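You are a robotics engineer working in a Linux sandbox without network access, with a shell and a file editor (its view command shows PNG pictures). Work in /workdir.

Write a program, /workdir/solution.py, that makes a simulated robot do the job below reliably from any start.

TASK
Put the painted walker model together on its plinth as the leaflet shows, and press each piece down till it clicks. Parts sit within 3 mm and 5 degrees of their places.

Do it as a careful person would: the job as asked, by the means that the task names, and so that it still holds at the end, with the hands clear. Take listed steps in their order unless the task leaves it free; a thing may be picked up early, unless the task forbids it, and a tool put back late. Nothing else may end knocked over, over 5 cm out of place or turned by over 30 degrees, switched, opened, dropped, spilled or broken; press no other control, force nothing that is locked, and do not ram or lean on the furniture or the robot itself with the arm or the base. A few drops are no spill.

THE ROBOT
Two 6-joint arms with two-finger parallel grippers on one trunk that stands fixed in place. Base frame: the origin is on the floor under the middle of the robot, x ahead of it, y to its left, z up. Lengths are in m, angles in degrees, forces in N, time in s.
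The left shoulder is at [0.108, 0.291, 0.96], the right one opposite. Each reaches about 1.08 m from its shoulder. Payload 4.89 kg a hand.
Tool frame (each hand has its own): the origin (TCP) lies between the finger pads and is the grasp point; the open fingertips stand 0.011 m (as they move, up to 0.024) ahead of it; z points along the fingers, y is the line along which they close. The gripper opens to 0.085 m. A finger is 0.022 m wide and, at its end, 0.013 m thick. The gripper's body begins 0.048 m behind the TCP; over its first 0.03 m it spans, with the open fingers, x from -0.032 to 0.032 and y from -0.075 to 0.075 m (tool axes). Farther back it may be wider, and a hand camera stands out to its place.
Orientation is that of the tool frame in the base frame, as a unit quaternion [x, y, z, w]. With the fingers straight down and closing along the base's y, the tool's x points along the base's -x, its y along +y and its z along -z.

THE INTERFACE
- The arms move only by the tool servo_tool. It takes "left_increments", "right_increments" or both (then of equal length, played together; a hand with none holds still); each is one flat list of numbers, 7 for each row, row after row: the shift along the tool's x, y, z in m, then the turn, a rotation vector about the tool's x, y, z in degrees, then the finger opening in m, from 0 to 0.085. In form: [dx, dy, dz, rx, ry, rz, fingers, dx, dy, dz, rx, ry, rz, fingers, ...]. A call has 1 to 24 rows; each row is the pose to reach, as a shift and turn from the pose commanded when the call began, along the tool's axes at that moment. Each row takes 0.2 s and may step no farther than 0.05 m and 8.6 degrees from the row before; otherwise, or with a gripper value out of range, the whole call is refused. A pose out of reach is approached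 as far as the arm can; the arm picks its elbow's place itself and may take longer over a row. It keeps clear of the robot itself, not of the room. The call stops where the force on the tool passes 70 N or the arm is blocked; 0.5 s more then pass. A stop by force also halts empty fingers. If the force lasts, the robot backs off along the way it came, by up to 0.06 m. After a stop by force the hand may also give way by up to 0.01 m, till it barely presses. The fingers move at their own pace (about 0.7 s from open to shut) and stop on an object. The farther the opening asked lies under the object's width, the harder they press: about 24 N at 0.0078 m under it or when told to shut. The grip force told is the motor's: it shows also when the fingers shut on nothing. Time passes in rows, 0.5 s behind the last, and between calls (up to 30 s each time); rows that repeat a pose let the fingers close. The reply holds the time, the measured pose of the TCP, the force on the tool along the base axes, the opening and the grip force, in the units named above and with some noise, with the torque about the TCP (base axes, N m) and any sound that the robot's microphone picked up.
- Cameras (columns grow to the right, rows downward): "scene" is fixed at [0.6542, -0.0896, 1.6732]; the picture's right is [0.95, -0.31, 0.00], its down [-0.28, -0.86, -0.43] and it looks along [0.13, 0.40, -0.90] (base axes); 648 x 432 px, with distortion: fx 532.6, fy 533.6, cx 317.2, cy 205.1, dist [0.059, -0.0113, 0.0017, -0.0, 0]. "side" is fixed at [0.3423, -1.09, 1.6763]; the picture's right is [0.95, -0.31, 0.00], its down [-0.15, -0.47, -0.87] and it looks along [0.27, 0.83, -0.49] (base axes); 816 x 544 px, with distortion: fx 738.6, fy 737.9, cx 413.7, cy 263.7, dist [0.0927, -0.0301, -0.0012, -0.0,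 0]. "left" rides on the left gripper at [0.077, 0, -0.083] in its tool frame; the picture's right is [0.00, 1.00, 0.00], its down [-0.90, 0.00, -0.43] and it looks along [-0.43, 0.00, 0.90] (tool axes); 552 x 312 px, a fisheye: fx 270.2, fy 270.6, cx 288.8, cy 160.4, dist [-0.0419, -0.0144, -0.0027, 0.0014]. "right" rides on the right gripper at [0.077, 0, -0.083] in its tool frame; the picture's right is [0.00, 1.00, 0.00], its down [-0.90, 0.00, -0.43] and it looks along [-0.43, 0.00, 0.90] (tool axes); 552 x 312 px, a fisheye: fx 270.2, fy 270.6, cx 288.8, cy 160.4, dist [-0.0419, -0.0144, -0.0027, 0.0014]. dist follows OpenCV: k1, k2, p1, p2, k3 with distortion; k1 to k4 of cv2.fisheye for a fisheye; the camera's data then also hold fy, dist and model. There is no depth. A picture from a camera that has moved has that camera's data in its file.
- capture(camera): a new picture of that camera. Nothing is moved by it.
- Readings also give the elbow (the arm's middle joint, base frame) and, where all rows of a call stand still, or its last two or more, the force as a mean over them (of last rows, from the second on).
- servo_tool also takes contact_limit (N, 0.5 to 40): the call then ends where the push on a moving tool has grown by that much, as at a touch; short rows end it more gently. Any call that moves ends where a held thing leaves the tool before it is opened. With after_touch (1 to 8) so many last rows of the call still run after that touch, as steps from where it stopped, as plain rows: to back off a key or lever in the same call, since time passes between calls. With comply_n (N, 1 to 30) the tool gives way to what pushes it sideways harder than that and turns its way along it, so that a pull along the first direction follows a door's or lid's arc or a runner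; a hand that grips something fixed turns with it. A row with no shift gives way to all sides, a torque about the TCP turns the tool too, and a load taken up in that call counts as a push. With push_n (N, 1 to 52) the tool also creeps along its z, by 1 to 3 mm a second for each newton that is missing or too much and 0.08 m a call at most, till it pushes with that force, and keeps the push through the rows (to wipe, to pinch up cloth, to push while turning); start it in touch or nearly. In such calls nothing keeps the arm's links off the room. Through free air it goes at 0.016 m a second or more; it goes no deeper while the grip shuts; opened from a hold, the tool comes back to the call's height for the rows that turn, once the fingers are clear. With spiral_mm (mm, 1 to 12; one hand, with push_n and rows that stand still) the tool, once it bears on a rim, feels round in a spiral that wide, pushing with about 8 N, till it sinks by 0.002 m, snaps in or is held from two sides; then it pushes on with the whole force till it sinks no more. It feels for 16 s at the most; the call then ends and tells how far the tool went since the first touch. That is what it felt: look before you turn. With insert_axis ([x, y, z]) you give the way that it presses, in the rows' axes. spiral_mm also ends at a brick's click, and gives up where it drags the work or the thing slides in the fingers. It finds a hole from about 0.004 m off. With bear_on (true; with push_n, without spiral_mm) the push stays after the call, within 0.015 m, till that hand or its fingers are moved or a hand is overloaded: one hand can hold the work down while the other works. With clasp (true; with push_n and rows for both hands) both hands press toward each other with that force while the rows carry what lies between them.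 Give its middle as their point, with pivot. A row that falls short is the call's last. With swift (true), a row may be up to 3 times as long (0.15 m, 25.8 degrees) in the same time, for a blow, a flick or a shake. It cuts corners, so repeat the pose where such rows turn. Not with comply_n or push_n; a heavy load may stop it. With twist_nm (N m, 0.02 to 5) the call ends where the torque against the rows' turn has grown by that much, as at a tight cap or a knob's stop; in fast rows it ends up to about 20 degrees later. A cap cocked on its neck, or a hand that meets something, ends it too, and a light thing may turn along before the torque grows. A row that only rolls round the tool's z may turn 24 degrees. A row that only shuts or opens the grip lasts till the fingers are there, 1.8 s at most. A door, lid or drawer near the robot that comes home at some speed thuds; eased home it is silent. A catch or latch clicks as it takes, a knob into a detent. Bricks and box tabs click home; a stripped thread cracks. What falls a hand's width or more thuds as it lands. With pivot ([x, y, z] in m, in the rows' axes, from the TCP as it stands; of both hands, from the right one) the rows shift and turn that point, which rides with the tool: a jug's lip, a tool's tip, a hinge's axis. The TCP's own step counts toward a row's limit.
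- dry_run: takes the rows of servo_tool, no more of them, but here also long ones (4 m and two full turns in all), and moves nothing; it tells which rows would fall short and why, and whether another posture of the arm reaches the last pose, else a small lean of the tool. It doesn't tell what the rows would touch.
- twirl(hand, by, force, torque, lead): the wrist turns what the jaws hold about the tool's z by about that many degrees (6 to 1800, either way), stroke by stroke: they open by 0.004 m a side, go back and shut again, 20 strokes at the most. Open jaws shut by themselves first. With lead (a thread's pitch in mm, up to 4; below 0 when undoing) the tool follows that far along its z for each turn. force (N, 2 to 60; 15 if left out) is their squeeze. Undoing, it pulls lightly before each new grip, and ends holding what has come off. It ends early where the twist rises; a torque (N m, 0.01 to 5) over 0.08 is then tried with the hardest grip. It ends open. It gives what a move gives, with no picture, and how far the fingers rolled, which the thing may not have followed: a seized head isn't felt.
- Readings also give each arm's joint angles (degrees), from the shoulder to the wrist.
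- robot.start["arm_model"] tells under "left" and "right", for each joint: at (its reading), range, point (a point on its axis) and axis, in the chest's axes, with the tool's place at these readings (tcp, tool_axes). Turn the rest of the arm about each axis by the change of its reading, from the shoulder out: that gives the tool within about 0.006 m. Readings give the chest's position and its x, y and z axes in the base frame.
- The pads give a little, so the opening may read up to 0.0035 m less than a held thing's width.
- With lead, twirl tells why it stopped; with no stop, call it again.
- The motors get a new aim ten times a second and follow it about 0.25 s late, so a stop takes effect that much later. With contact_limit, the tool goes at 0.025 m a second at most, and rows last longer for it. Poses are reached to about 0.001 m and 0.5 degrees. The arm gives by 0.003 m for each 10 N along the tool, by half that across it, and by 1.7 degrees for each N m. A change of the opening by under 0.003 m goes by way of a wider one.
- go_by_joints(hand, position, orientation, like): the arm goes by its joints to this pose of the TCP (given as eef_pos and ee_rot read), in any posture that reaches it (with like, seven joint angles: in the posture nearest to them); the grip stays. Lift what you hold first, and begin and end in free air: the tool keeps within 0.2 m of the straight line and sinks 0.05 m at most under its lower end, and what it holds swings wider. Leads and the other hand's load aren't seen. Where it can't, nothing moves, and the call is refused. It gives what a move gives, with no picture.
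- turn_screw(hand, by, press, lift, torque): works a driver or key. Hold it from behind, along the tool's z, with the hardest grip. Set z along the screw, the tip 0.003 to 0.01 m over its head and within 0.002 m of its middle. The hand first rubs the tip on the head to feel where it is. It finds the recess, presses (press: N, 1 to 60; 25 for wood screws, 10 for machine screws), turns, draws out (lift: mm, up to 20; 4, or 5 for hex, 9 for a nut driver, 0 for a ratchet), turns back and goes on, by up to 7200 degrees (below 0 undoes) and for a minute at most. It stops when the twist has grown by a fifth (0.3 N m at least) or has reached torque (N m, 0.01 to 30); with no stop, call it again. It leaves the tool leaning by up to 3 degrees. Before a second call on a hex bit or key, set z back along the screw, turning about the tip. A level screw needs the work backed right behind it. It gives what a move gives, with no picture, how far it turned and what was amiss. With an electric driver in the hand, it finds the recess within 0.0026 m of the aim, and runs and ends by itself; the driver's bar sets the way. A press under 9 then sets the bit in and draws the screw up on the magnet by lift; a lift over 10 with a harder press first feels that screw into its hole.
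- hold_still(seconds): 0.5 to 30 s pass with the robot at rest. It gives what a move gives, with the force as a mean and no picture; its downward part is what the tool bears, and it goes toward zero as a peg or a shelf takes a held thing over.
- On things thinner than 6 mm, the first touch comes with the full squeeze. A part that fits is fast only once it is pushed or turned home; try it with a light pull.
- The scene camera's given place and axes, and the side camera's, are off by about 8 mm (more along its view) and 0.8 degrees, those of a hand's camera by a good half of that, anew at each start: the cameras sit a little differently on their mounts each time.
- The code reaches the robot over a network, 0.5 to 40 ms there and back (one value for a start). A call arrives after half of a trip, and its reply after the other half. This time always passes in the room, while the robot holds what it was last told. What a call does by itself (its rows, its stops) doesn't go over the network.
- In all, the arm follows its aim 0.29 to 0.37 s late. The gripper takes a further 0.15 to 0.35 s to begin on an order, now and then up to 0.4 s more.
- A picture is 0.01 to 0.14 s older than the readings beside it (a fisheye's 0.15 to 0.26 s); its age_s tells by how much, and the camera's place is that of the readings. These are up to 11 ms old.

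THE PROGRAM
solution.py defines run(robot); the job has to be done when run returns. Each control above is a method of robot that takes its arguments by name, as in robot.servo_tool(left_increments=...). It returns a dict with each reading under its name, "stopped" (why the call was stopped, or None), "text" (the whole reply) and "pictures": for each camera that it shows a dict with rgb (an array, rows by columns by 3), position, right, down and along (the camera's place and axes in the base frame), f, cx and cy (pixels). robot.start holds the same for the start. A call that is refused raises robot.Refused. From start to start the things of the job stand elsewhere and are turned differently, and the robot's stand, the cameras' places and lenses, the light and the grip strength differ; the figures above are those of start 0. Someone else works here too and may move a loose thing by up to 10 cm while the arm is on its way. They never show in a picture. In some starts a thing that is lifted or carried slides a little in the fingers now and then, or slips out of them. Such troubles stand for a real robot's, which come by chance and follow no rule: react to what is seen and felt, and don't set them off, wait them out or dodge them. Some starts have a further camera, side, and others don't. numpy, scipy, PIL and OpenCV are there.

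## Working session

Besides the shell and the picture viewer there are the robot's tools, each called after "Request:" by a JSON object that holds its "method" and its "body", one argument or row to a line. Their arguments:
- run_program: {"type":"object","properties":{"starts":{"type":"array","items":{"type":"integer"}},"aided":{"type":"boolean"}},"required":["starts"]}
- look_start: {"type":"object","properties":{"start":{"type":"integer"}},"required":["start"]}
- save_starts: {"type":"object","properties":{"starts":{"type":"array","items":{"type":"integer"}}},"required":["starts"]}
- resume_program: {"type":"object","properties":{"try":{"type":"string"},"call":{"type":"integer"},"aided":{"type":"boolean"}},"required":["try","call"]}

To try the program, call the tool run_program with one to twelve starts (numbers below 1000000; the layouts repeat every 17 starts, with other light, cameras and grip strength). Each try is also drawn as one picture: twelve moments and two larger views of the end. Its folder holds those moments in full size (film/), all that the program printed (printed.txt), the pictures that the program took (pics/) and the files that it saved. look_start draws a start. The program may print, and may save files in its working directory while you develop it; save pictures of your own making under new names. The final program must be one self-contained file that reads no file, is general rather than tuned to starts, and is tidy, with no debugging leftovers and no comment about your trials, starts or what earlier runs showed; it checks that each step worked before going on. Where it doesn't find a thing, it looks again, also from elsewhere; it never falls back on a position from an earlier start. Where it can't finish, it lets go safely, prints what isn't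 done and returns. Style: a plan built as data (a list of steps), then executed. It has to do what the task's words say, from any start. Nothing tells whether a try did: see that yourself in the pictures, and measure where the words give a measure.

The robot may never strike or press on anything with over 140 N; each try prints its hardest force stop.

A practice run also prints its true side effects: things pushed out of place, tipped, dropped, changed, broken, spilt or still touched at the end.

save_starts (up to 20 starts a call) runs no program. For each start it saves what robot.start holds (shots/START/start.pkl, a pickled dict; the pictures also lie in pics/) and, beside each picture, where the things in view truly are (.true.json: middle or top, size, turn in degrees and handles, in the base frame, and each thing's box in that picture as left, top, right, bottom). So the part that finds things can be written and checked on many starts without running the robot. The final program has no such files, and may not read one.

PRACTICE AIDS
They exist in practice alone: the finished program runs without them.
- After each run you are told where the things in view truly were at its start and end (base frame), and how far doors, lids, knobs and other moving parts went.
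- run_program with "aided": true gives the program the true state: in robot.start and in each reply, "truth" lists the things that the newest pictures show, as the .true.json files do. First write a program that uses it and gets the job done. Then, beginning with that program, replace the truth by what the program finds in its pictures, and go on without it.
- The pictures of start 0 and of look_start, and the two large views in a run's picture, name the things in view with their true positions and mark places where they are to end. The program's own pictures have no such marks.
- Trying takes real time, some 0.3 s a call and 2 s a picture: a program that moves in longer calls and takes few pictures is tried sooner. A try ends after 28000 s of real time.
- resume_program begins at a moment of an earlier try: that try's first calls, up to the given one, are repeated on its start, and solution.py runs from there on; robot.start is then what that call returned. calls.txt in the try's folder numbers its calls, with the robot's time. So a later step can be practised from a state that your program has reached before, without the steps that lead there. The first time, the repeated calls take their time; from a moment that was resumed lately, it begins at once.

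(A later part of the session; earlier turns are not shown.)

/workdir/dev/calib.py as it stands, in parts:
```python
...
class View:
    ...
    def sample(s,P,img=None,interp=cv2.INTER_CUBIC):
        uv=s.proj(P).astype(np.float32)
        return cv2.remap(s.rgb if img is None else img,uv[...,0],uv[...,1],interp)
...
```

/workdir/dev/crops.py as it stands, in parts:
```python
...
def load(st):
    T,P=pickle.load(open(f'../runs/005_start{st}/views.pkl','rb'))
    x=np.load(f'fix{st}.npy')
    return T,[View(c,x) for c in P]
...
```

```bash
cd /workdir; cat dev/geo.py; cat dev/models.py; cat dev/fitm.py; cat dev/crops.py; python3 -c "
import json
d=json.load(open('dev/fitted.json'))
for k,v in d.items(): print(k, json.dumps(v)[:700])
"
```

```text
import numpy as np, cv2
from scipy.spatial.transform import Rotation as Rot
def unit(v): return v/(np.linalg.norm(v,axis=-1,keepdims=True)+1e-12)
def box(m,x0,x1,y0,y1,z0,z1):
    return m,np.array([[[x0,y0,z],[x1,y0,z],[x1,y1,z],[x0,y1,z]] for z in (z0,z1)],float)
def lathe(m,x,y,*prof,n=16):
    a=np.arange(n)*2*np.pi/n;k=2/(1+np.cos(np.pi/n))
    return m,np.array([np.c_[x+k*r*np.cos(a),y+k*r*np.sin(a),z+0*a] for z,r in prof])
def rod(m,a,b,r0,r1=None,n=12):
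    a,b=np.array(a,float),np.array(b,float);L=np.linalg.norm(b-a);w=(b-a)/L
    u=unit(np.cross(w,[.1,.2,1] if abs(w[2])<.9 else [1,0,0]));F=np.array([u,np.cross(w,u),w])
    return m,lathe(m,0,0,(0,r0),(L,r0 if r1 is None else r1),n=n)[1]@F+a
def prism(m,z0,z1,*xy):
    return m,np.array([[[x,y,z] for x,y in xy] for z in (z0,z1)],float)
def tab(x,y,z,a,b,h=7,c=1.2,k=2.5):
    return 'stud',np.array([[[x-p,y-q,t],[x+p,y-q,t],[x+p,y+q,t],[x-p,y+q,t]] for t,p,q in((z,a,b),(z+h-k,a,b),(z+h,a-c,b-c))],float)
def pin(x,y,z,r=3,h=7,c=1.,k=2.5): return lathe('stud',x,y,(z,r),(z+h-k,r),(z+h,r-c),n=10)
class Shape:
    def __init__(s,solids):
        s.mats=[m for m,_ in solids];V=[];N=[];D=[];E=[];s.first=[];own=[]
        for k,(m,r) in enumerate(solids):
            r=r/1000;L,n,_=r.shape;f0=len(N);v0=len(V);s.first.append(f0);c=r.mean((0,1));V+=list(r.reshape(-1,3))
            polys=[r[0],r[-1]]+[np.array([r[l,i],r[l,(i+1)%n],r[l+1,(i+1)%n],r[l+1,i]]) for l in range(L-1) for i in range(n)]
            for p in polys:
                nn=unit(np.cross(p-p.mean(0),np.roll(p,-1,0)-p.mean(0)).sum(0));nn*=np.sign(nn@(p.mean(0)-c));N.append(nn);D.append(nn@p.mean(0));own.append(k)
            side=lambda l,i:f0+(0 if l<0 else 1 if l==L-1 else 2+l*n+i%n)
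            for l in range(L):
                for i in range(n):
                    E.append((v0+l*n+i,v0+l*n+(i+1)%n,side(l-1,i),side(l,i)))
                    if l<L-1:E.append((v0+l*n+i,v0+l*n+n+i,side(l,i-1),side(l,i)))
        s.V=np.array(V);s.N=np.array(N);s.D=np.array(D);s.own=np.array(own);E=np.array(E)
        ln=np.linalg.norm(s.V[E[:,1]]-s.V[E[:,0]],axis=1);cnt=np.maximum(1,np.round(ln/0.002)).astype(int)
        s.E=np.repeat(E,cnt,0);s.t=np.concatenate([(np.arange(c)+.5)/c for c in cnt]);s.w=np.repeat(ln/cnt/0.002,cnt)
        s.P=s.points(s.V);s.T=unit(s.V[s.E[:,1]]-s.V[s.E[:,0]])
    def points(s,V): return V[s.E[:,0]]*(1-s.t[:,None])+V[s.E[:,1]]*s.t[:,None]
    def cast(s,o,d):
        den=(d@s.N.T).astype(np.float32);den[den==0]=1e-9;t=(s.D-s.N@o).astype(np.float32)/den
        tin=np.where(den<0,t,-9);a=np.maximum.reduceat(tin,s.first,1);b=np.minimum.reduceat(np.where(den>0,t,9),s.first,1)
        a=np.where((a<b)&(a>0),a,9);k=a.argmin(1);dist=a[np.arange(len(d)),k]
        f=np.where(s.own==k[:,None],tin,-99).argmax(1)
        return dist,np.where(dist<9,f,-1)
    def edges(s,o,gap=0.0006):
        d=s.P-o;f0=(s.N[s.E[:,2]]*d).sum(1)<0;f1=(s.N[s.E[:,3]]*d).sum(1)<0
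        sharp=(s.N[s.E[:,2]]*s.N[s.E[:,3]]).sum(1)<0.6
        i=np.flatnonzero((f0!=f1)|(f0&sharp));L=np.linalg.norm(d[i],axis=1)
        ok=s.cast(o,unit(d[i]))[0]>L-0.0004;i=i[ok]
        n=np.cross(unit(d[i]),s.T[i]);w=np.linalg.norm(n,axis=1)*s.w[i];n=unit(n)
        (ta,fa),(tb,fb)=s.cast(o,unit(d[i]+gap*n)),s.cast(o,unit(d[i]-gap*n))
        M=np.array(s.mats+['']);own=np.r_[s.own,-1];ma,mb=M[own[fa]],M[own[fb]]
        same=ma==mb
        keep=~(same&(((s.N[fa]*s.N[fb]).sum(1)>0.6)|(fa<0)))
        w=w*np.where(same,0.5,1)
        return i[keep],n[keep],w[keep],ma[keep],mb[keep]
def measure(v,P,n,T,reach):
    """P,n,T world; returns pixel normal, offset to best edge, strength"""
    uv=v.proj(P);t=unit(v.proj(P+T*1e-4)-uv);nn=np.c_[-t[:,1],t[:,0]]
    nn*=np.sign(((v.proj(P+n*1e-4)-uv)*nn).sum(1))[:,None]
    s=np.arange(-reach-1,reach+1.01,0.5)
    g=(uv[:,None]+s[None,:,None]*nn[:,None]).astype(np.float32)
    if not hasattr(v,'img'): v.img=cv2.GaussianBlur(v.rgb.astype(np.float32),(0,0),0.6)
    pr=sum(cv2.remap(v.img,*(g+(k*t[:,None]).astype(np.float32)).transpose(2,0,1),cv2.INTER_CUBIC) for k in(-1,0,1))/3
    G=np.linalg.norm(pr[:,2:]-pr[:,:-2],axis=2);s=s[1:-1]
    pk=(G[:,1:-1]>=G[:,2:])&(G[:,1:-1]>G[:,:-2])
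    sc=np.where(pk,np.sqrt(G[:,1:-1])*np.exp(-0.5*(s[1:-1]/(0.6*reach))**2),0);j=sc.argmax(1)+1;r=np.arange(len(G))
    a,b,c=G[r,j-1],G[r,j],G[r,j+1]
    off=s[j]+0.25*(a-c)/np.minimum(a-2*b+c,-1e-6)
    ok=sc.max(1)>0
    return uv,nn,np.where(ok,off,0),np.where(ok,b,0)
from geo import *
def leg(p,m):
    y=p['y']
    return [box(m,-p['fx'],p['fx'],p['fy0'],p['fy1'],0,p['fz'])]+[box('iron',x-p['tw'],x+p['tw'],p['ty'],p['fy0'],p['tz0'],p['tz']) for x in(-p['tx'],0,p['tx'])]+[
     box(m,-p['sx'],p['sx'],y-p['sy'],y+p['sy'],p['fz'],p['sz']),box('iron',-p['hx'],p['hx'],y-p['hy'],y+p['hy'],p['sz'],p['hz']),
     rod('steel',(-p['kx'],y,p['kz']),(p['kx'],y,p['kz']),p['kr']),rod('iron',(-p['ax'],y,p['az']),(p['ax'],y,p['az']),p['ar']),
     (m,np.array([[[-p['gx'],a,z],[p['gx'],a,z],[p['gx'],a+p['gt'],z],[-p['gx'],a+p['gt'],z]] for a,z in((p['gy0'],p['gz0']),(p['gy1'],p['gz1']))])),
     tab(0,y,p['hz'],p['a'],p['b'],p['h'])]+[rod('steel',(x,p['py0'],p['fz']),(x,p['py1'],p['pz']),p['pr'],n=6) for x in(-p['px'],p['px'])]
def hip(p):
    return [box('iron',-p['x'],p['x'],-p['y'],p['y'],0,p['z']),lathe('steel',0,0,(p['z'],p['r']),(p['z2'],p['r'])),tab(0,0,p['z2'],p['a'],p['b'],p['h']),
      box('cream',-p['cx'],p['cx'],-p['cy'],p['cy'],p['cz0'],p['cz1']),rod('brass',(-p['bx'],0,p['bz']),(p['bx'],0,p['bz']),p['br'])]
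def torso(p):
    y=p['yc']
    return [box('green',-p['x'],p['x'],y-p['y'],y+p['y'],0,p['z']),tab(0,y,p['z'],p['a'],p['b'],p['h']),
      box('iron',-p['fx'],p['fx'],y-p['fy'],y-p['y'],p['fz0'],p['fz']),tab(0,y-p['fs'],p['fz'],p['fa'],p['fb'],p['fh']),
      box('iron',-p['bx'],p['bx'],y+p['y'],y+p['by'],p['bz0'],p['bz']),tab(0,y+p['bs'],p['bz'],p['ba'],p['bb'],p['bh']),
      box('iron',-p['sx'],-p['x'],y-p['sy'],y+p['sy'],p['sz0'],p['sz']),tab(-p['ls'],y,p['sz'],p['la'],p['lb'],p['sh']),
      box('iron',p['x'],p['sx'],y-p['sy'],y+p['sy'],p['sz0'],p['sz']),tab(p['rs'],y,p['sz'],p['ra'],p['rb'],p['sh']),
      box('red',-p['t1'],-p['t0'],y-p['y']-.4,y-p['y'],p['tz0'],p['tz1']),box('yellow',p['t0'],p['t1'],y-p['y']-.4,y-p['y'],p['tz0'],p['tz1'])]
def arm(p,s):
    y=p['y'];x=s*p['x']
    X=lambda a,b:sorted((s*a,s*b))
    S=[box('green',*X(p['s0'],p['s1']),y-p['sy'],y+p['sy'],p['sz0'],p['sz']),pin(s*p['px'],y,p['sz'],p['pr'],p['ph']),
      box('iron',x-p['ux'],x+p['ux'],y-p['uy'],y+p['uy'],p['fz'],p['sz0']),box('green',x-p['fx'],x+p['fx'],p['fy0'],p['fy1'],0,p['fz']),
      rod('steel',(x,p['ry0'],p['fz']),(x,p['ry1'],p['sz0']),1.2,n=6),rod('brass',(x+s*p['fx'],p['by'],p['bz']),(x+s*p['bx'],p['by'],p['bz']),p['br'])]
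    if s<0: S.append(rod('steel',(x,p['fy0'],p['dz']),(x,p['dy'],p['dz']),p['dr'],0.3))
    else:
        for k in(-1,1):
            S.append(prism('steel',p['cz0'],p['cz1'],(x+k*p['c0'],p['fy0']),(x+k*p['c1'],p['fy0']),(x+k*p['c3'],p['cy1']),(x+k*p['c2'],p['cy1'])))
            S.append(prism('steel',p['cz0'],p['cz1'],(x+k*p['c2'],p['cy1']),(x+k*p['c3'],p['cy1']),(x+k*(p['c4']+1),p['cy2']),(x+k*p['c4'],p['cy2'])))
    return S
def cockpit(p):
    return [box('cream',-p['x'],p['x'],p['y0'],p['y1'],0,p['z']),lathe('orange',0,p['by'],(p['z'],p['br']),(p['bz']-4,p['br']*.95),(p['bz']-1.3,p['br']*.62),(p['bz'],1),n=12),
      box('blue',-p['wx'],p['wx'],p['y0']-p['wt'],p['y0'],p['wz0'],p['wz1'])]
def engine(p):
    return [box('black',-p['x'],p['x'],-p['y'],p['y'],0,p['z']),box('brass',-p['gx'],p['gx'],-p['gy'],p['gy'],p['gz0'],p['gz1']),pin(-p['px'],0,p['z'],p['pr'],p['ph']),pin(p['px'],0,p['z'],p['pr'],p['ph'])]
def pipe(p):
    return [lathe('copper',0,0,(0,p['r0']),(p['z0'],p['r0'])),lathe('copper',0,0,(p['z0'],p['r3']),(p['z0']+1.5,p['r1'])),lathe('copper',0,0,(p['z0']+1.5,p['r1']),(p['z1'],p['r1'])),lathe('copper',0,0,(p['z1'],p['r1']),(p['z2'],p['r2'])),lathe('black',0,0,(p['z2'],p['r4']),(p['z2']+.1,p['r4']))]
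def dome(p,m): return [lathe(m,0,0,(0,p['r0']),(2,p['r0']),(8,p['r1']),(12,p['r2']),(14.7,p['r3']),(p['z'],3),n=20)]
def pod(p):
    return [box('white',-p['x'],p['x'],-p['y'],p['y'],0,p['z']),pin(0,0,p['z'],p['pr'],p['ph'])]+[rod('red',(x,-p['ly'],p['lz']),(x,p['ly'],p['lz']),p['lr'],n=8) for x in(-p['lx'],0,p['lx'])]
def dish(p):
    return [lathe('iron',0,0,(0,p['r0']),(p['z0'],p['r0'])),lathe('steel',0,0,(p['z0'],p['r1']),(p['z1'],p['r2']),n=20),lathe('brass',0,0,(p['z1'],.7),(p['z2'],p['r3']),n=6)]
def plinth(p):
    c,s=np.cos(np.radians(p['ca'])),np.sin(np.radians(p['ca']))
    return [box('brown',-p['x'],p['x'],-p['y'],p['y'],0,p['z']),box('sand',-p['sx'],p['sx'],-p['sy'],p['sy'],p['z'],p['sz']),
      tab(p['lx'],p['ly'],p['sz'],p['la'],p['lb'],p['h']),tab(p['rx'],p['ry'],p['sz'],p['ra'],p['rb'],p['h']),
      lathe('blue',p['bx'],p['by'],(p['sz'],p['br']),(p['bz'],p['br'])),
      prism('copper',p['sz'],p['cz'],*[(p['cx']+p['cw']*(c*a-s*b),p['cy']+p['cw']*(s*a+c*b)) for a,b in((-1,-1),(1,-1),(1,1),(-1,1))])]
LEG=dict(y=3,fx=12,fy0=-17.2,fy1=17.2,fz=10,tw=2.5,tx=8,ty=-21.5,tz0=.5,tz=5,sx=8.7,sy=8.7,sz=37,hx=7,hy=7,hz=57.3,kx=9.5,kz=40,kr=6.7,ax=9.5,az=13,ar=5,gx=7.5,gt=3,gy0=-8.5,gy1=-9.5,gz0=32.5,gz1=47.7,a=4,b=4,h=7.4,py0=14,py1=12.5,pz=34,pr=1.3,px=4.5)
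ARM=dict(y=22,x=9,s0=-18.5,s1=17,sy=10,sz0=40,sz=52,px=1,pr=3,ph=7,ux=6,uy=6,fz=15,fx=8,fy0=-11,fy1=31,ry0=-3,ry1=15,by=22,bz=8,bx=9.5,br=5)
M={'yellow leg':(lambda p:leg(p,'yellow'),LEG),'red leg':(lambda p:leg(p,'red'),LEG),
 'hip block':(hip,dict(x=30,y=11,z=13,r=10.5,z2=17.5,a=7,b=4.5,h=7,cx=8,cy=12.5,cz0=1,cz1=12,bx=31.5,bz=6.7,br=5)),
 'green torso':(torso,dict(yc=0,x=23,y=17,z=38,a=8,b=4,h=7,fx=13,fy=39.5,fz0=0,fz=5,fs=29,fa=5.5,fb=3,fh=7,bx=20,by=39.5,bz0=0,bz=5,bs=28,ba=10,bb=2.5,bh=7,sx=41,sy=9,sz0=14,sz=22,ls=32,rs=32,la=3,lb=5,ra=4.5,rb=3.5,sh=7,t0=14,t1=18,tz0=5,tz1=35)),
 'claw arm':(lambda p:arm(p,1),dict(ARM,c0=3,c1=7,c2=5.5,c3=10,c4=2.5,cy1=-23,cy2=-32.5,cz0=3,cz1=11)),
 'drill arm':(lambda p:arm(p,-1),dict(ARM,y=23,fy0=-10,fy1=32,by=23,dz=7.5,dy=-33.5,dr=7)),
 'cream cockpit':(cockpit,dict(x=12.5,y0=-12.5,y1=12.5,z=23,by=-2,br=4.7,bz=32,wx=9,wt=.5,wz0=13,wz1=19)),
 'black engine':(engine,dict(x=21,y=10.5,z=26,gx=16,gy=11.5,gz0=4,gz1=22,px=12,pr=3,ph=7)),
 'copper exhaust pipe':(pipe,dict(r0=6.5,z0=22,r3=7,r1=5,z1=35,z2=38,r2=6.2,r4=4)),
 'red shoulder dome':(lambda p:dome(p,'red'),dict(r0=14,r1=12.7,r2=10,r3=6.5,z=16)),
 'yellow shoulder dome':(lambda p:dome(p,'yellow'),dict(r0=14,r1=12.7,r2=10,r3=6.5,z=16)),
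 'white signal pod':(pod,dict(x=17,y=11,z=16,pr=3,ph=7,lx=10.5,ly=12.5,lz=8,lr=3)),
 'radar dish':(dish,dict(r0=6.5,z0=12,r1=4,z1=19,r2=14,z2=26,r3=1.3)),
 'walker plinth':(plinth,dict(x=75,y=60,z=19,sx=71,sy=56,sz=21.4,lx=-20,ly=0,la=3,lb=6,rx=20,ry=0,ra=6,rb=3,h=7,bx=60,by=-45,br=9.5,bz=47,cx=-58,cy=-44,cw=9,cz=39,ca=12)),
}
from crops import *
from geo import *
from models import M
import json,os
def views_of(name,sts=(11,16)):
    out=[]
    for st in sts:
        T,V=load(st)
        for t in T:
            if t['name']!=name: continue
            if name=='black engine' and st==16: t=dict(t,centre=[0.778,0.134,0.756],yaw=-136)
            c=np.array(t['centre']);vs=[]
            for v in V:
                uv=v.proj(c);d=np.linalg.norm(v.p-c)
                if name=='walker plinth':
                    if v.c['name']=='cal' and v is not V[0]: vs.append(v)
                elif d<0.19 and 40<uv[1]<200 and 150<uv[0]<420 and (name!='black engine' or st==11 or V.index(v)>45): vs.append(v)
            out.append((np.array([c[0],c[1],np.radians(t['yaw'])]),vs))
    return out
def pose(q): return rz(np.degrees(q[2])),np.array([q[0],q[1],0.74])
def fit(name,p0=None,free=True,reaches=(4,4,3,3,2.5,2,2,2,2,2)):
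    f,p=M[name];p=dict(p0 or p);keys=list(p);G=views_of(name);Q=np.array([g[0] for g in G]);Q0=Q.copy();x0=np.array([p[k] for k in keys],float);x=x0.copy()
    verts=lambda x:np.concatenate([r.reshape(-1,3) for _,r in f(dict(zip(keys,x)))])/1000
    for it,reach in enumerate(reaches):
        S=Shape(f(dict(zip(keys,x))));dP=np.array([(S.points(verts(x+np.eye(len(x))[k]*.01))-S.P)/.01 for k in range(len(x))])
        A=[];b=[];W=[]
        for gi,(_,vs) in enumerate(G):
            R,t=pose(Q[gi])
            for v in vs:
                i,n,w,_,_=S.edges((v.p-t)@R);P=S.P[i]@R.T+t
                uv,nn,off,g=measure(v,P,n@R.T,S.T[i]@R.T,reach)
                J=np.stack([((v.proj(P+e*1e-5)-uv)*nn).sum(1)/1e-5 for e in np.eye(3)],1)
                a=np.zeros((len(i),len(x)+Q.size));a[:,:len(x)]=np.einsum('kic,ic->ik',dP[:,i]@R.T,J)
                o=len(x)+3*gi;a[:,o:o+2]=J[:,:2]/1000;a[:,o+2]=(np.cross([0,0,1],P-t)*J).sum(1)*np.radians(1)
                A.append(a);b.append(off);W.append(w*np.minimum(g/20,1))
        A=np.vstack(A);b=np.concatenate(b);W=np.concatenate(W);d=np.zeros(A.shape[1])
        pr=np.r_[np.full(len(x),1. if free and it>0 else 1e6),np.tile([20,20,1],len(Q))]
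        cur=np.r_[x-x0,((Q-Q0)*[1000,1000,57.3]).ravel()]
        for _ in range(4):
            w=W/(1+((b-A@d)/(reach/4))**2);H=A.T@(A*w[:,None])+np.diag(pr);d=np.linalg.solve(H,A.T@(w*b)-pr*cur)
        x+=d[:len(x)];Q+=d[len(x):].reshape(-1,3)/[1000,1000,57.3]
    print(name,[len(g[1]) for g in G],'mad %.2f'%np.median(np.abs(b[W>.3])),((Q-Q0)*[1000,1000,57.3]).round(1).tolist())
    p=dict(zip(keys,x.round(1).tolist()));print('  ',' '.join(f'{k}={v}' for k,v in p.items()))
    return p,Q,G
def overlay(name,p,Q,G,n=230,cnt=5):
    S=Shape(M[name][0](p));ims=[];L=[(q,v) for q,g in zip(Q,G) for v in g[1] if v.c['name'] in(name,'cal')]
    for q,v in [L[k] for k in np.linspace(0,len(L)-1,cnt).astype(int)]:
        R,t=pose(q);im,pr=zoom(v,t+[0,0,S.V[:,2].max()/2],np.linalg.norm(np.ptp(S.V,axis=0))*.47,n);im=gam(im)
        i=S.edges((v.p-t)@R)[0]
        for u in pr(S.P[i]@R.T+t): cv2.circle(im,tuple((u*8).round().astype(int)),8,(255,0,255),-1,cv2.LINE_AA,3)
        ims.append(im)
    return np.hstack(ims)
if __name__=='__main__':
    rows=[];F=json.load(open('fitted.json')) if os.path.exists('fitted.json') else {}
    for name in M:
        if any(a in name for a in sys.argv[1:]):
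            p,Q,G=fit(name);F[name]=dict(p=p,Q=Q.tolist());rows.append(overlay(name,p,Q,G))
    json.dump(F,open('fitted.json','w'));cv2.imwrite('../v/a.png',np.vstack(rows))
from calib import *
import sys
def load(st):
    T,P=pickle.load(open(f'../runs/005_start{st}/views.pkl','rb'))
    x=np.load(f'fix{st}.npy')
    return T,[View(c,x) for c in P]
def zoom(v,c,half,n=380):
    a=c-v.p;d=np.linalg.norm(a);a/=d
    r=np.cross(a,[0,0,1.]);r/=np.linalg.norm(r);dn=np.cross(a,r)
    g=(np.arange(n)-(n-1)/2)/n*2*half
    X,Y=np.meshgrid(g,g)
    im=v.sample(c+X[...,None]*r+Y[...,None]*dn)
    def pr(P):
        q=P-v.p;q=q/(q@a)[...,None]*d
        return np.stack([q@r,q@dn],-1)/(2*half)*n+(n-1)/2
    return np.ascontiguousarray(im[...,::-1]),pr
def gam(im,g=0.7): return (255*(im/255.)**g).astype(np.uint8)
def sheet(ims,w=5):
    while len(ims)%w: ims.append(np.zeros_like(ims[0]))
    return np.vstack([np.hstack(ims[i:i+w]) for i in range(0,len(ims),w)])
if __name__=='__main__':
    name=sys.argv[1];ims=[]
    for st in (11,16):
        T,V=load(st)
        t=[t for t in T if name in t['name']][0]
        for v in V:
            if v.c['name']==t['name'] and np.linalg.norm(v.c['cmd'][0][:2]-t['centre'][:2])<0.06:
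                c=np.array(t['centre']);im,_=zoom(v,c,np.linalg.norm(t['size'])*0.52)
                d=rz(-t['yaw'])@(v.p-c)
                im=gam(im);cv2.putText(im,'%d az%d el%d'%(st,np.degrees(np.arctan2(d[1],d[0])),np.degrees(np.arctan2(d[2],np.hypot(*d[:2])))),(3,14),0,0.5,(255,0,255),1)
                ims.append(im)
    cv2.imwrite('../v/a.png',sheet(ims[:15]))
yellow leg {"p": {"y": 3.1, "fx": 11.6, "fy0": -17.4, "fy1": 16.9, "fz": 10.0, "tw": 2.6, "tx": 8.0, "ty": -21.5, "tz0": 0.5, "tz": 5.1, "sx": 8.0, "sy": 8.9, "sz": 38.3, "hx": 6.7, "hy": 6.7, "hz": 57.2, "kx": 9.3, "kz": 40.4, "kr": 6.7, "ax": 8.8, "az": 13.0, "ar": 5.4, "gx": 7.2, "gt": 3.4, "gy0": -9.0, "gy1": -9.5, "gz0": 32.8, "gz1": 47.7, "a": 3.9, "b": 3.9, "h": 7.4, "py0": 13.1, "py1": 11.3, "pz": 33.0, "pr": 1.4, "px": 4.5}, "Q": [[0.7397338277076938, 0.0766344080029517, -2.2102853022345283], [0.8428987929670797, 0.10844957888351339, -2.660751973515139]]}
hip block {"p": {"x": 29.5, "y": 10.7, "z": 13.0, "r": 10.5, "z2": 17.5, "a": 6.9, "b": 4.4, "h": 7.0, "cx": 7.7, "cy": 12.4, "cz0": 0.5, "cz1": 12.0, "bx": 31.2, "bz": 6.5, "br": 5.3}, "Q": [[0.8626646400066801, 0.3090477903868632, 1.2294784466709678], [0.8591420151463248, 0.5077829224288799, -1.7964639841451389]]}
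green torso {"p": {"yc": 0.3, "x": 22.3, "y": 16.5, "z": 36.9, "a": 7.9, "b": 3.9, "h": 7.8, "fx": 12.9, "fy": 39.8, "fz0": 0.6, "fz": 5.0, "fs": 29.7, "fa": 5.9, "fb": 3.4, "fh": 7.8, "bx": 19.2, "by": 39.0, "bz0": 1.2, "bz": 4.4, "bs": 29.0, "ba": 9.8, "bb": 2.8, "bh": 8.6, "sx": 40.5, "sy": 8.6, "sz0": 14.0, "sz": 21.5, "ls": 32.8, "rs": 32.7, "la": 3.0, "lb": 5.4, "ra": 4.4, "rb": 3.4, "sh": 7.2, "t0": 13.0, "t1": 16.9, "tz0": 3.8, "tz1": 35.7}, "Q": [[0.8610268678935942, 0.2089786912709761, -1.4715010012170162], [0.8313295812480972, 0.309730981346107, -2.6122295788538543]]}
claw arm {"p": {"y": 21.3, "x": 8.3, "s0": -18.4, "s1": 16.0, "sy": 9.7, "sz0": 40.1, "sz": 50.9, "px": 0.3, "pr": 3.3, "ph": 7.5, "ux": 5.6, "uy": 6.4, "fz": 14.9, "fx": 8.9, "fy0": -10.5, "fy1": 31.7, "ry0": -3.7, "ry1": 14.4, "by": 23.3, "bz": 7.8, "bx": 10.7, "br": 5.3, "c0": 3.2, "c1": 8.7, "c2": 6.2, "c3": 10.8, "c4": 2.8, "cy1": -22.3, "cy2": -31.7, "cz0": 3.9, "cz1": 11.2}, "Q": [[0.8156135572597129, 0.08415518452843138, -3.0470065376626394], [0.91310539519031, 0.19844157521041839, 2.2815425945156362]]}
drill arm {"p": {"y": 21.6, "x": 8.5, "s0": -18.0, "s1": 16.3, "sy": 9.7, "sz0": 40.1, "sz": 50.9, "px": 0.6, "pr": 3.3, "ph": 7.4, "ux": 5.5, "uy": 6.6, "fz": 14.7, "fx": 9.0, "fy0": -10.0, "fy1": 32.2, "ry0": -2.7, "ry1": 13.3, "by": 23.7, "bz": 7.6, "bx": 10.6, "br": 5.3, "dz": 7.7, "dy": -34.1, "dr": 7.2}, "Q": [[0.7217330251427451, 0.5570172894786568, 3.1154912240608663], [0.9327628928037474, 0.3379687570193658, -0.36430205236612434]]}
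red leg {"p": {"y": 2.9, "fx": 11.6, "fy0": -17.6, "fy1": 16.6, "fz": 9.9, "tw": 2.5, "tx": 8.0, "ty": -21.7, "tz0": 0.2, "tz": 5.0, "sx": 8.2, "sy": 8.8, "sz": 38.2, "hx": 6.6, "hy": 6.8, "hz": 57.0, "kx": 9.4, "kz": 40.4, "kr": 6.7, "ax": 9.3, "az": 13.5, "ar": 5.7, "gx": 7.3, "gt": 2.8, "gy0": -9.4, "gy1": -9.5, "gz0": 33.2, "gz1": 47.7, "a": 4.0, "b": 3.9, "h": 7.4, "py0": 12.8, "py1": 11.1, "pz": 33.3, "pr": 1.2, "px": 4.4}, "Q": [[0.6632971587759304, 0.42639304390771066, -2.0753374484125775], [0.9299291943149741, 0.4172853759459996, -1.2176121520310133]]}
cream cockpit {"p": {"x": 11.7, "y0": -12.2, "y1": 10.9, "z": 22.2, "by": -3.3, "br": 4.9, "bz": 32.2, "wx": 8.6, "wt": -0.1, "wz0": 11.8, "wz1": 18.5}, "Q": [[0.8075654484894251, 0.3349349119207319, 2.8733254554892578], [0.7213678243599174, 0.5145114695358769, 0.2653606378487532]]}
black engine {"p": {"x": 20.5, "y": 10.0, "z": 25.0, "gx": 15.9, "gy": 10.4, "gz0": 0.6, "gz1": 20.4, "px": 12.0, "pr": 2.8, "ph": 7.5}, "Q": [[0.8053725215349264, 0.4094499096461678, 2.7222495140767164], [0.7773571540040499, 0.13397655721951818, -2.369045454474736]]}
copper exhaust pipe {"p": {"r0": 6.4, "z0": 22.0, "r3": 7.3, "r1": 5.4, "z1": 35.0, "z2": 37.4, "r2": 6.6, "r4": 4.4}, "Q": [[0.8657080305657585, 0.07853973769300253, -1.519336502616586], [0.9309205522669992, 0.09066280436051541, -2.8265134462188732], [0.6967606393527729, 0.06741588851036748, 2.652774533062397], [0.7311233200879864, 0.16066630228649056, 0.9439895336059458]]}
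red shoulder dome {"p": {"r0": 13.8, "r1": 12.9, "r2": 11.0, "r3": 6.5, "z": 16.0}, "Q": [[0.9165263779882131, 0.3619017677696643, 1.8503030889134595], [0.7071162585531388, 0.4154518874729725, 2.023558368316478]]}
yellow shoulder dome {"p": {"r0": 13.8, "r1": 12.9, "r2": 10.8, "r3": 6.5, "z": 16.0}, "Q": [[0.7507980689034377, 0.34525510561971073, -0.9272823073863884], [0.9058877360698372, 0.06800884844785564, -2.3214624564481565]]}
white signal pod {"p": {"x": 16.5, "y": 10.5, "z": 14.9, "pr": 2.8, "ph": 7.9, "lx": 9.9, "ly": 12.7, "lz": 7.9, "lr": 2.7}, "Q": [[0.6852005092021048, 0.05639705818307341, 1.5612823227437804], [0.6663689245358111, 0.1627311131366468, 1.2649257850477984]]}
radar dish {"p": {"r0": 6.4, "z0": 11.1, "r1": 4.0, "z1": 19.4, "r2": 14.0, "z2": 24.6, "r3": 1.5}, "Q": [[0.6980962907297648, 0.34835533780558536, -2.8987579648415407], [0.7913010500609664, 0.434667478495697, -0.0874272953525457]]}
walker plinth {"p": {"x": 74.4, "y": 59.4, "z": 16.7, "sx": 69.3, "sy": 54.4, "sz": 21.1, "lx": -19.9, "ly": 0.2, "la": 3.4, "lb": 7.0, "rx": 19.9, "ry": -0.1, "ra": 6.9, "rb": 3.5, "h": 7.2, "bx": 58.9, "by": -42.6, "br": 9.9, "bz": 45.0, "cx": -54.8, "cy": -40.0, "cw": 10.2, "cz": 40.2, "ca": 13.4}, "Q": [[0.7122649117391581, 0.2006076623136808, -1.584270372020792], [0.6940261991813956, 0.2798666412438936, -1.4922620132648008]]}
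```

View /workdir/start0/pics/000_scene.png

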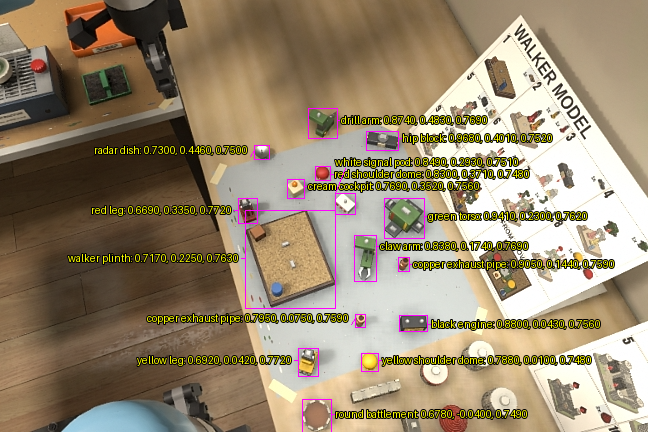

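```bash
cd /workdir; python3 -c "
import pickle,numpy as np,cv2
H=pickle.load(open('runs/007_start11/hand.pkl','rb'))
print(type(H),len(H))
for c in H: print({k:(v if k!='rgb' else v.shape) for k,v in c.items()})
ims=[cv2.resize(c['rgb'][...,::-1],None,fx=1.5,fy=1.5,interpolation=cv2.INTER_CUBIC) for c in H]
ims.append(np.zeros_like(ims[0]))
cv2.imwrite('v/a.png',np.vstack([np.hstack(ims[i:i+2]) for i in (0,2,4)]))
"; cat shots/0/pics/000_scene.true.json | head -c 2500; ls shots/0/pics; ls runs/006_start11 runs/006_start11/pics | head -80
```

```text
<class 'list'> 5
{'position': array([ 0.6596, -0.1708,  0.9998]), 'right': array([-1.0e+00, -1.0e-04,  2.4e-03]), 'down': array([ 0.0024, -0.007 ,  1.    ]), 'along': array([-1.e-04,  1.e+00,  7.e-03]), 'f': 270.2, 'cx': 288.8, 'cy': 160.4, 'fy': 270.6, 'dist': array([-0.0419, -0.0144, -0.0027,  0.0014]), 'model': 'fisheye', 'age_s': 0.16, 'rgb': (312, 552, 3), 'tcp': array([ 0.6595, -0.0625,  1.0347]), 'R': array([[-1.19249319e-03, -9.99999000e-01,  7.59677137e-04],
       [-4.22644376e-01,  1.19249319e-03,  9.06294825e-01],
       [-9.06294825e-01,  7.59677137e-04, -4.22645376e-01]]), 'cmd': (array([ 0.66      , -0.06223485,  1.03470838]), array([[-9.38401050e-17, -1.00000000e+00,  2.01240755e-16],
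       [-4.22618262e-01,  2.22044605e-16,  9.06307787e-01],
       [-9.06307787e-01,  0.00000000e+00, -4.22618262e-01]])), 'grip': 0.0853, 'hand': 'right', 'other': (array([0.6599, 0.0795, 0.9513]), array([[-1.,  0.,  0.],
       [ 0.,  1.,  0.],
       [ 0.,  0., -1.]])), 'og': 0.085}
{'position': array([ 0.6596, -0.1708,  0.9998]), 'right': array([-1.0e+00, -1.0e-04,  2.5e-03]), 'down': array([ 0.0025, -0.007 ,  1.    ]), 'along': array([-1.e-04,  1.e+00,  7.e-03]), 'f': 270.2, 'cx': 288.8, 'cy': 160.4, 'fy': 270.6, 'dist': array([-0.0419, -0.0144, -0.0027,  0.0014]), 'model': 'fisheye', 'age_s': 0.188, 'rgb': (312, 552, 3), 'tcp': array([ 0.6595, -0.0624,  1.0347]), 'R': array([[-1.19249319e-03, -9.99999000e-01,  7.59677137e-04],
       [-4.22644376e-01,  1.19249319e-03,  9.06294825e-01],
       [-9.06294825e-01,  7.59677137e-04, -4.22645376e-01]]), 'cmd': (array([ 0.66      , -0.06223485,  1.03470838]), array([[-9.38401050e-17, -1.00000000e+00,  2.01240755e-16],
       [-4.22618262e-01,  2.22044605e-16,  9.06307787e-01],
       [-9.06307787e-01,  0.00000000e+00, -4.22618262e-01]])), 'grip': 0.0853, 'hand': 'right', 'other': (array([0.6598, 0.0796, 0.9503]), array([[-2.82884300e-03, -9.99991998e-01, -2.82884300e-03],
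       [-9.99995999e-01,  2.82884300e-03,  4.00119236e-06],
       [ 4.00119236e-06,  2.82884300e-03, -9.99995999e-01]])), 'og': 0.085}
{'position': array([ 0.6596, -0.1708,  0.9998]), 'right': array([-1.0e+00, -1.0e-04,  2.5e-03]), 'down': array([ 0.0025, -0.007 ,  1.    ]), 'along': array([-1.e-04,  1.e+00,  7.e-03]), 'f': 270.2, 'cx': 288.8, 'cy': 160.4, 'fy': 270.6, 'dist': array([-0.0419, -0.0144, -0.0027,  0.0014]), 'model': 'fisheye', 'age_s': 0.169, 'rgb': (312, 552, 3), 'tcp': array([ 0.6595, -0.0624,  1.0347]), 'R': array([[-1.19249319e-03, -9.99999000e-01,  7.59677137e-04],
       [-4.22644376e-01,  1.19249319e-03,  9.06294825e-01],
       [-9.06294825e-01,  7.59677137e-04, -4.22645376e-01]]), 'cmd': (array([ 0.66      , -0.06223485,  1.03470838]), array([[-9.38401050e-17, -1.00000000e+00,  2.01240755e-16],
       [-4.22618262e-01,  2.22044605e-16,  9.06307787e-01],
       [-9.06307787e-01,  0.00000000e+00, -4.22618262e-01]])), 'grip': 0.0853, 'hand': 'right', 'other': (array([0.6598, 0.0796, 0.9503]), array([[-2.82884300e-03, -9.99991998e-01, -2.82884300e-03],
       [-9.99995999e-01,  2.82884300e-03,  4.00119236e-06],
       [ 4.00119236e-06,  2.82884300e-03, -9.99995999e-01]])), 'og': 0.045}
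{'position': array([ 0.6596, -0.1708,  0.9998]), 'right': array([-1.0e+00, -1.0e-04,  2.5e-03]), 'down': array([ 0.0025, -0.007 ,  1.    ]), 'along': array([-1.e-04,  1.e+00,  7.e-03]), 'f': 270.2, 'cx': 288.8, 'cy': 160.4, 'fy': 270.6, 'dist': array([-0.0419, -0.0144, -0.0027,  0.0014]), 'model': 'fisheye', 'age_s': 0.172, 'rgb': (312, 552, 3), 'tcp': array([ 0.6595, -0.0624,  1.0347]), 'R': array([[-1.19249319e-03, -9.99999000e-01,  7.59677137e-04],
       [-4.22644376e-01,  1.19249319e-03,  9.06294825e-01],
       [-9.06294825e-01,  7.59677137e-04, -4.22645376e-01]]), 'cmd': (array([ 0.66      , -0.06223485,  1.03470838]), array([[-9.38401050e-17, -1.00000000e+00,  2.01240755e-16],
       [-4.22618262e-01,  2.22044605e-16,  9.06307787e-01],
       [-9.06307787e-01,  0.00000000e+00, -4.22618262e-01]])), 'grip': 0.0853, 'hand': 'right', 'other': (array([0.6598, 0.0796, 0.9503]), array([[-2.82884300e-03, -9.99991998e-01, -2.82884300e-03],
       [-9.99995999e-01,  2.82884300e-03,  4.00119236e-06],
       [ 4.00119236e-06,  2.82884300e-03, -9.99995999e-01]])), 'og': 0.02}
{'position': array([ 0.6596, -0.1708,  0.9998]), 'right': array([-1.0e+00, -1.0e-04,  2.5e-03]), 'down': array([ 0.0025, -0.007 ,  1.    ]), 'along': array([-1.e-04,  1.e+00,  7.e-03]), 'f': 270.2, 'cx': 288.8, 'cy': 160.4, 'fy': 270.6, 'dist': array([-0.0419, -0.0144, -0.0027,  0.0014]), 'model': 'fisheye', 'age_s': 0.185, 'rgb': (312, 552, 3), 'tcp': array([ 0.6595, -0.0624,  1.0347]), 'R': array([[-1.19249319e-03, -9.99999000e-01,  7.59677137e-04],
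       [-4.22644376e-01,  1.19249319e-03,  9.06294825e-01],
       [-9.06294825e-01,  7.59677137e-04, -4.22645376e-01]]), 'cmd': (array([ 0.66      , -0.06223485,  1.03470838]), array([[-9.38401050e-17, -1.00000000e+00,  2.01240755e-16],
       [-4.22618262e-01,  2.22044605e-16,  9.06307787e-01],
       [-9.06307787e-01,  0.00000000e+00, -4.22618262e-01]])), 'grip': 0.0853, 'hand': 'right', 'other': (array([0.6601, 0.0801, 0.9506]), array([[-0.00282985,  0.999995  , -0.00141242],
       [ 0.999995  ,  0.00282785, -0.00141642],
       [-0.00141242, -0.00141642, -0.999998  ]])), 'og': 0.03}
{"time_s": 0.0, "things": [{"name": "walker plinth", "centre": [0.717, 0.225, 0.763], "size": [0.15, 0.12, 0.047], "yaw": -89.0, "tilt": 0, "foot_top_z": [0.74, 0.787], "box": [245, 210, 335, 308]}, {"name": "red leg", "centre": [0.669, 0.335, 0.772], "size": [0.024, 0.035, 0.065], "yaw": -179.0, "tilt": 0, "foot_top_z": [0.74, 0.805], "box": [238, 198, 257, 223]}, {"name": "yellow leg", "centre": [0.692, 0.042, 0.772], "size": [0.024, 0.035, 0.065], "yaw": -37.0, "tilt": 0, "foot_top_z": [0.74, 0.805], "box": [298, 348, 318, 376]}, {"name": "hip block", "centre": [0.968, 0.401, 0.752], "size": [0.06, 0.022, 0.025], "yaw": -32.0, "tilt": 0, "foot_top_z": [0.74, 0.765], "box": [366, 131, 398, 150]}, {"name": "green torso", "centre": [0.941, 0.23, 0.762], "size": [0.082, 0.079, 0.045], "yaw": -62.0, "tilt": 0, "foot_top_z": [0.74, 0.785], "box": [384, 198, 424, 238]}, {"name": "cream cockpit", "centre": [0.769, 0.352, 0.756], "size": [0.025, 0.025, 0.032], "yaw": -165.0, "tilt": 0, "foot_top_z": [0.74, 0.772], "box": [287, 179, 304, 198]}, {"name": "black engine", "centre": [0.88, 0.043, 0.756], "size": [0.042, 0.021, 0.033], "yaw": 163.0, "tilt": 0, "foot_top_z": [0.74, 0.773], "box": [399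, 315, 427, 331]}, {"name": "copper exhaust pipe", "centre": [0.795, 0.075, 0.759], "size": [0.014, 0.014, 0.038], "yaw": 160.0, "tilt": 0, "foot_top_z": [0.74, 0.778], "box": [355, 314, 365, 327]}, {"name": "copper exhaust pipe", "centre": [0.905, 0.144, 0.759], "size": [0.014, 0.014, 0.038], "yaw": -112.0, "tilt": 0, "foot_top_z": [0.74, 0.778], "box": [398, 257, 409, 271]}, {"name": "drill arm", "centre": [0.874, 0.483, 0.769], "size": [0.037, 0.067, 0.059], "yaw": 127.0, "tilt": 0, "foot_top_z": [0.74, 0.799], "box": [308, 108, 337, 138]}, {"name": "red shoulder dome", "centre": [0.83, 0.371, 0.748], "size": [0.028, 0.028, 0.016], "yaw": -166.0, "tilt": 0, "foot_top_z": [0.74, 0.756], "box": [315, 166, 330, 180]}, {"name": "claw arm", "centre": [0.838, 0.174, 0.769], "size": [0.038, 0.065, 0.059], "yaw": -31.0, "tilt": 0, "foot_top_z": [0.74, 0.799], "box": [354, 235, 376, 281]}, {"name": "yellow shoulder dome", "centre": [0.788, 0.01, 0.748], "size": [0.028, 0.028, 0.016], "yaw": 114.0, "tilt": 0, "foot_top_z": [0.74, 0.756], "box": [361, 353, 378, 371]}, {"name": "white signal pod", "centre": [0.849, 0.293, 0.751], "size": [0.034, 0.022, 0.023], "yaw": -62.0, "tilt": 0, "foot_top_z": [0.74, 0.763], "box": [335, 193, 355, 214]}, {"name": "radar dish", "centre": [0.73,000_left.json
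000_left.png
000_left.true.json
000_right.json
000_right.png
000_right.true.json
000_scene.json
000_scene.png
000_scene.true.json
000_side.json
000_side.png
000_side.true.json
runs/006_start11:
calls.txt
film
film.png
pics
printed.txt
solution.py

runs/006_start11/pics:
000_left.json
000_left.png
000_right.json
000_right.png
000_scene.json
000_scene.png
000_side.json
000_side.png
024_left.json
024_left.png
027_left.json
027_left.png
055_left.json
055_left.png
058_left.json
058_left.png
085_left.json
085_left.png
090_left.json
090_left.png
116_left.json
116_left.png
120_left.json
120_left.png
145_left.json
145_left.png
149_left.json
149_left.png
174_left.json
174_left.png
177_left.json
177_left.png
202_left.json
202_left.png
205_left.json
205_left.png
229_left.json
229_left.png
232_left.json
232_left.png
256_left.json
256_left.png
260_left.json
260_left.png
283_left.json
283_left.png
287_left.json
287_left.png
310_left.json
310_left.png
313_left.json
313_left.png
338_left.json
338_left.png
341_left.json
341_left.png
364_left.json
364_left.png
369_left.json
369_left.png
392_left.json
392_left.png
395_left.json
395_left.png
413_left.json
413_left.png
```

View /workdir/v/a.png

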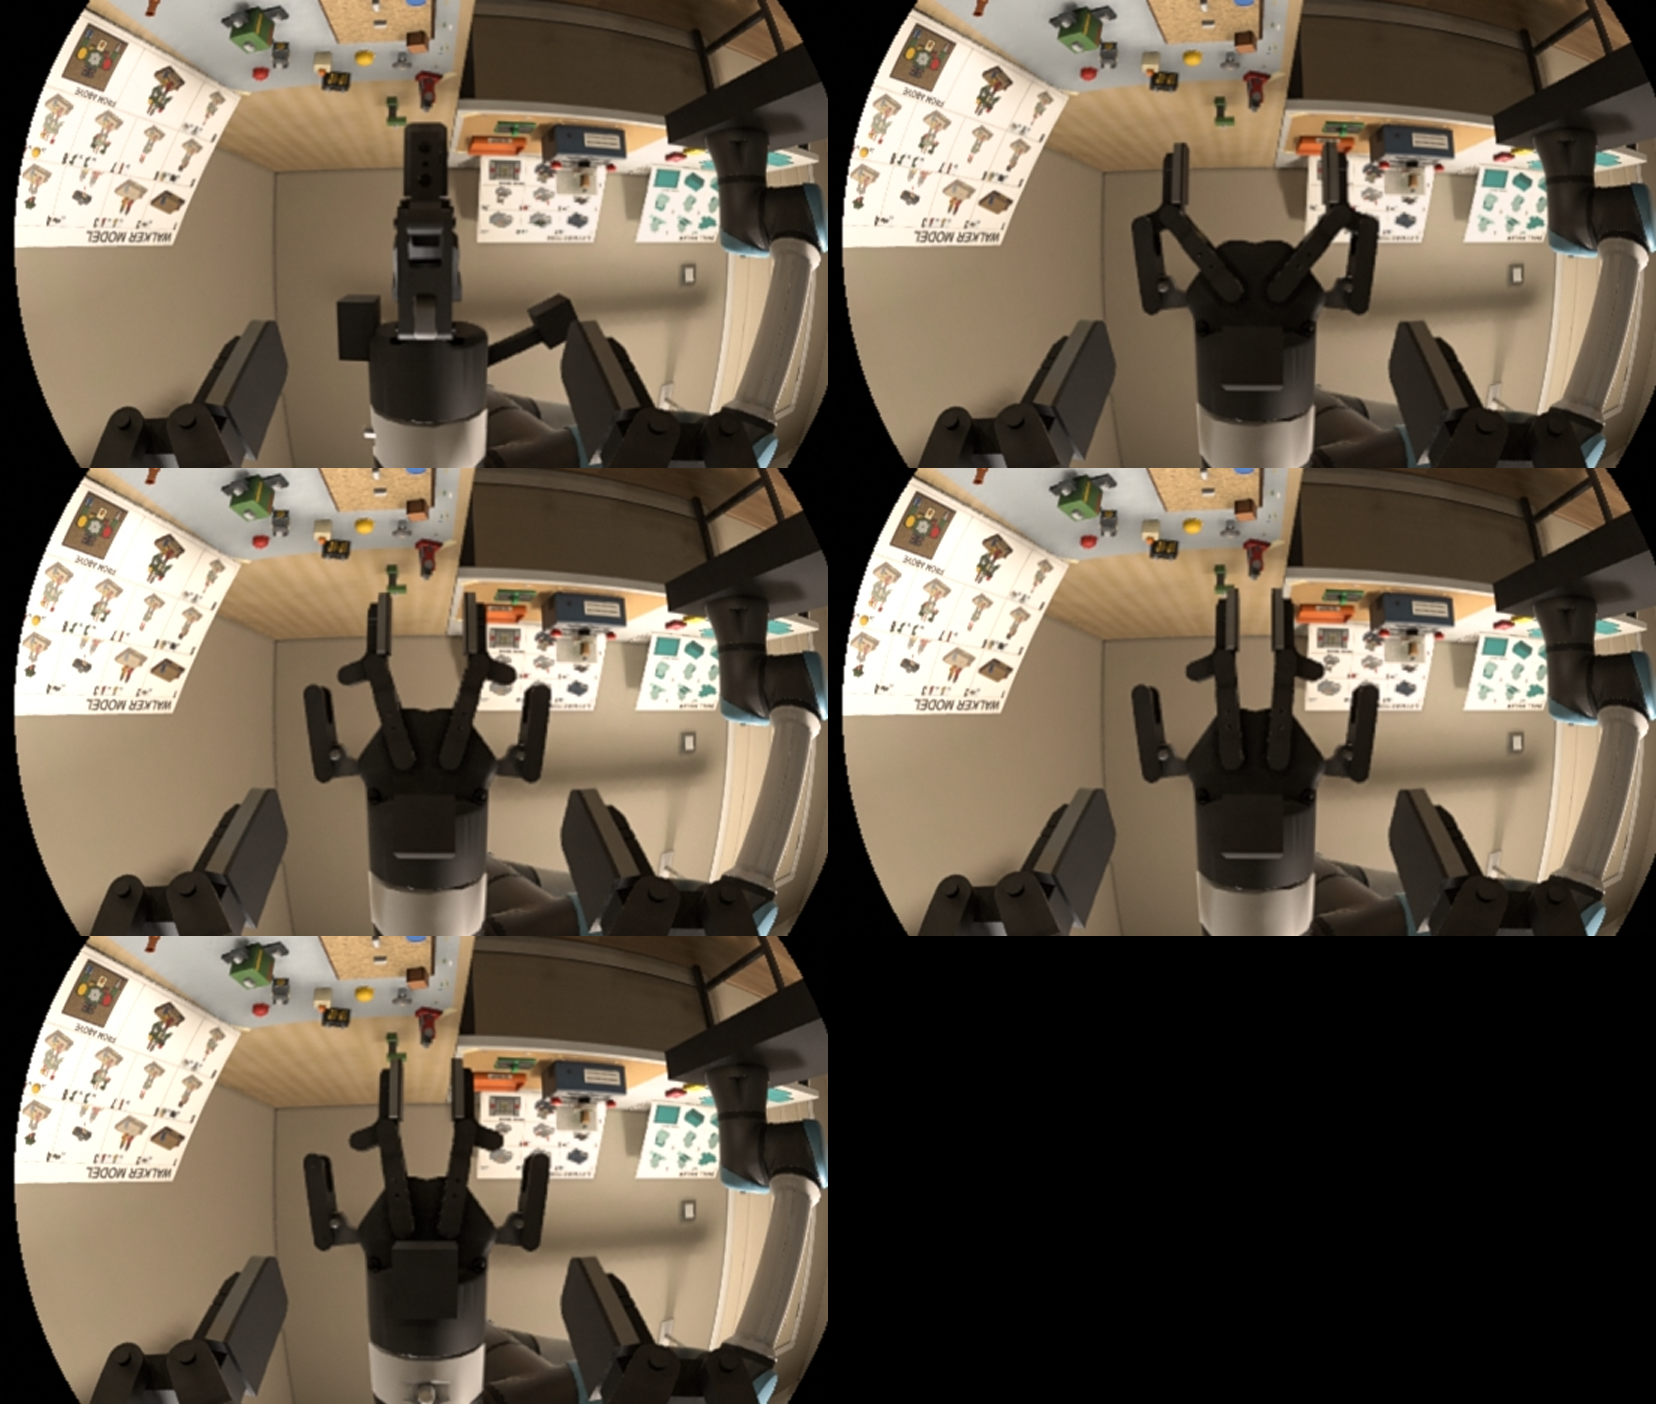

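```bash
cd /workdir/dev; cat > /tmp/g.py <<'E'
import sys; sys.path.insert(0,'/workdir/dev')
from calib import *
H=pickle.load(open('../runs/007_start11/hand.pkl','rb'))
ims=[]
for k,ax in ((0,0),(1,1),(2,1),(3,1)):
    c=H[k];v=View(c);p,R=c['other']
    a,z=np.meshgrid(np.arange(-110,110,.4)/1000,np.arange(-150,40,.4)/1000)
    L=np.zeros(a.shape+(3,));L[...,ax]=a;L[...,2]=z
    im=np.ascontiguousarray(v.sample(L@R.T+p)[...,::-1]);im=(255*(im/255.)**0.6).astype(np.uint8)
    for t in range(-100,101,20):
        x=int((t+110)/.4);cv2.line(im,(x,0),(x,999),(255,0,0) if t else (0,0,255),1);cv2.putText(im,str(t),(x+2,12),0,.4,(0,255,255),1)
    for t in range(-140,40,20):
        y=int((t+150)/.4);cv2.line(im,(0,y),(999,y),(255,0,0) if t else (0,0,255),1);cv2.putText(im,str(t),(2,y-2),0,.4,(0,255,255),1)
    ims.append(im)
cv2.imwrite('../v/a.png',np.vstack([np.hstack(ims[:2]),np.hstack(ims[2:])]))
E
python3 /tmp/g.py; cd ..; python3 -c "
import cv2,glob,numpy as np
F=sorted(glob.glob('runs/006_start11/pics/*left.png'))[1:]
ims=[cv2.imread(f) for f in F]
for im,f in zip(ims,F): cv2.putText(im,f[-12:],(5,15),0,.5,(0,255,255),1)
ims=ims[1::2][:12]
cv2.imwrite('v/b.png',np.vstack([np.hstack(ims[i:i+3]) for i in range(0,12,3)]))
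"
```

```text
(no output)
```

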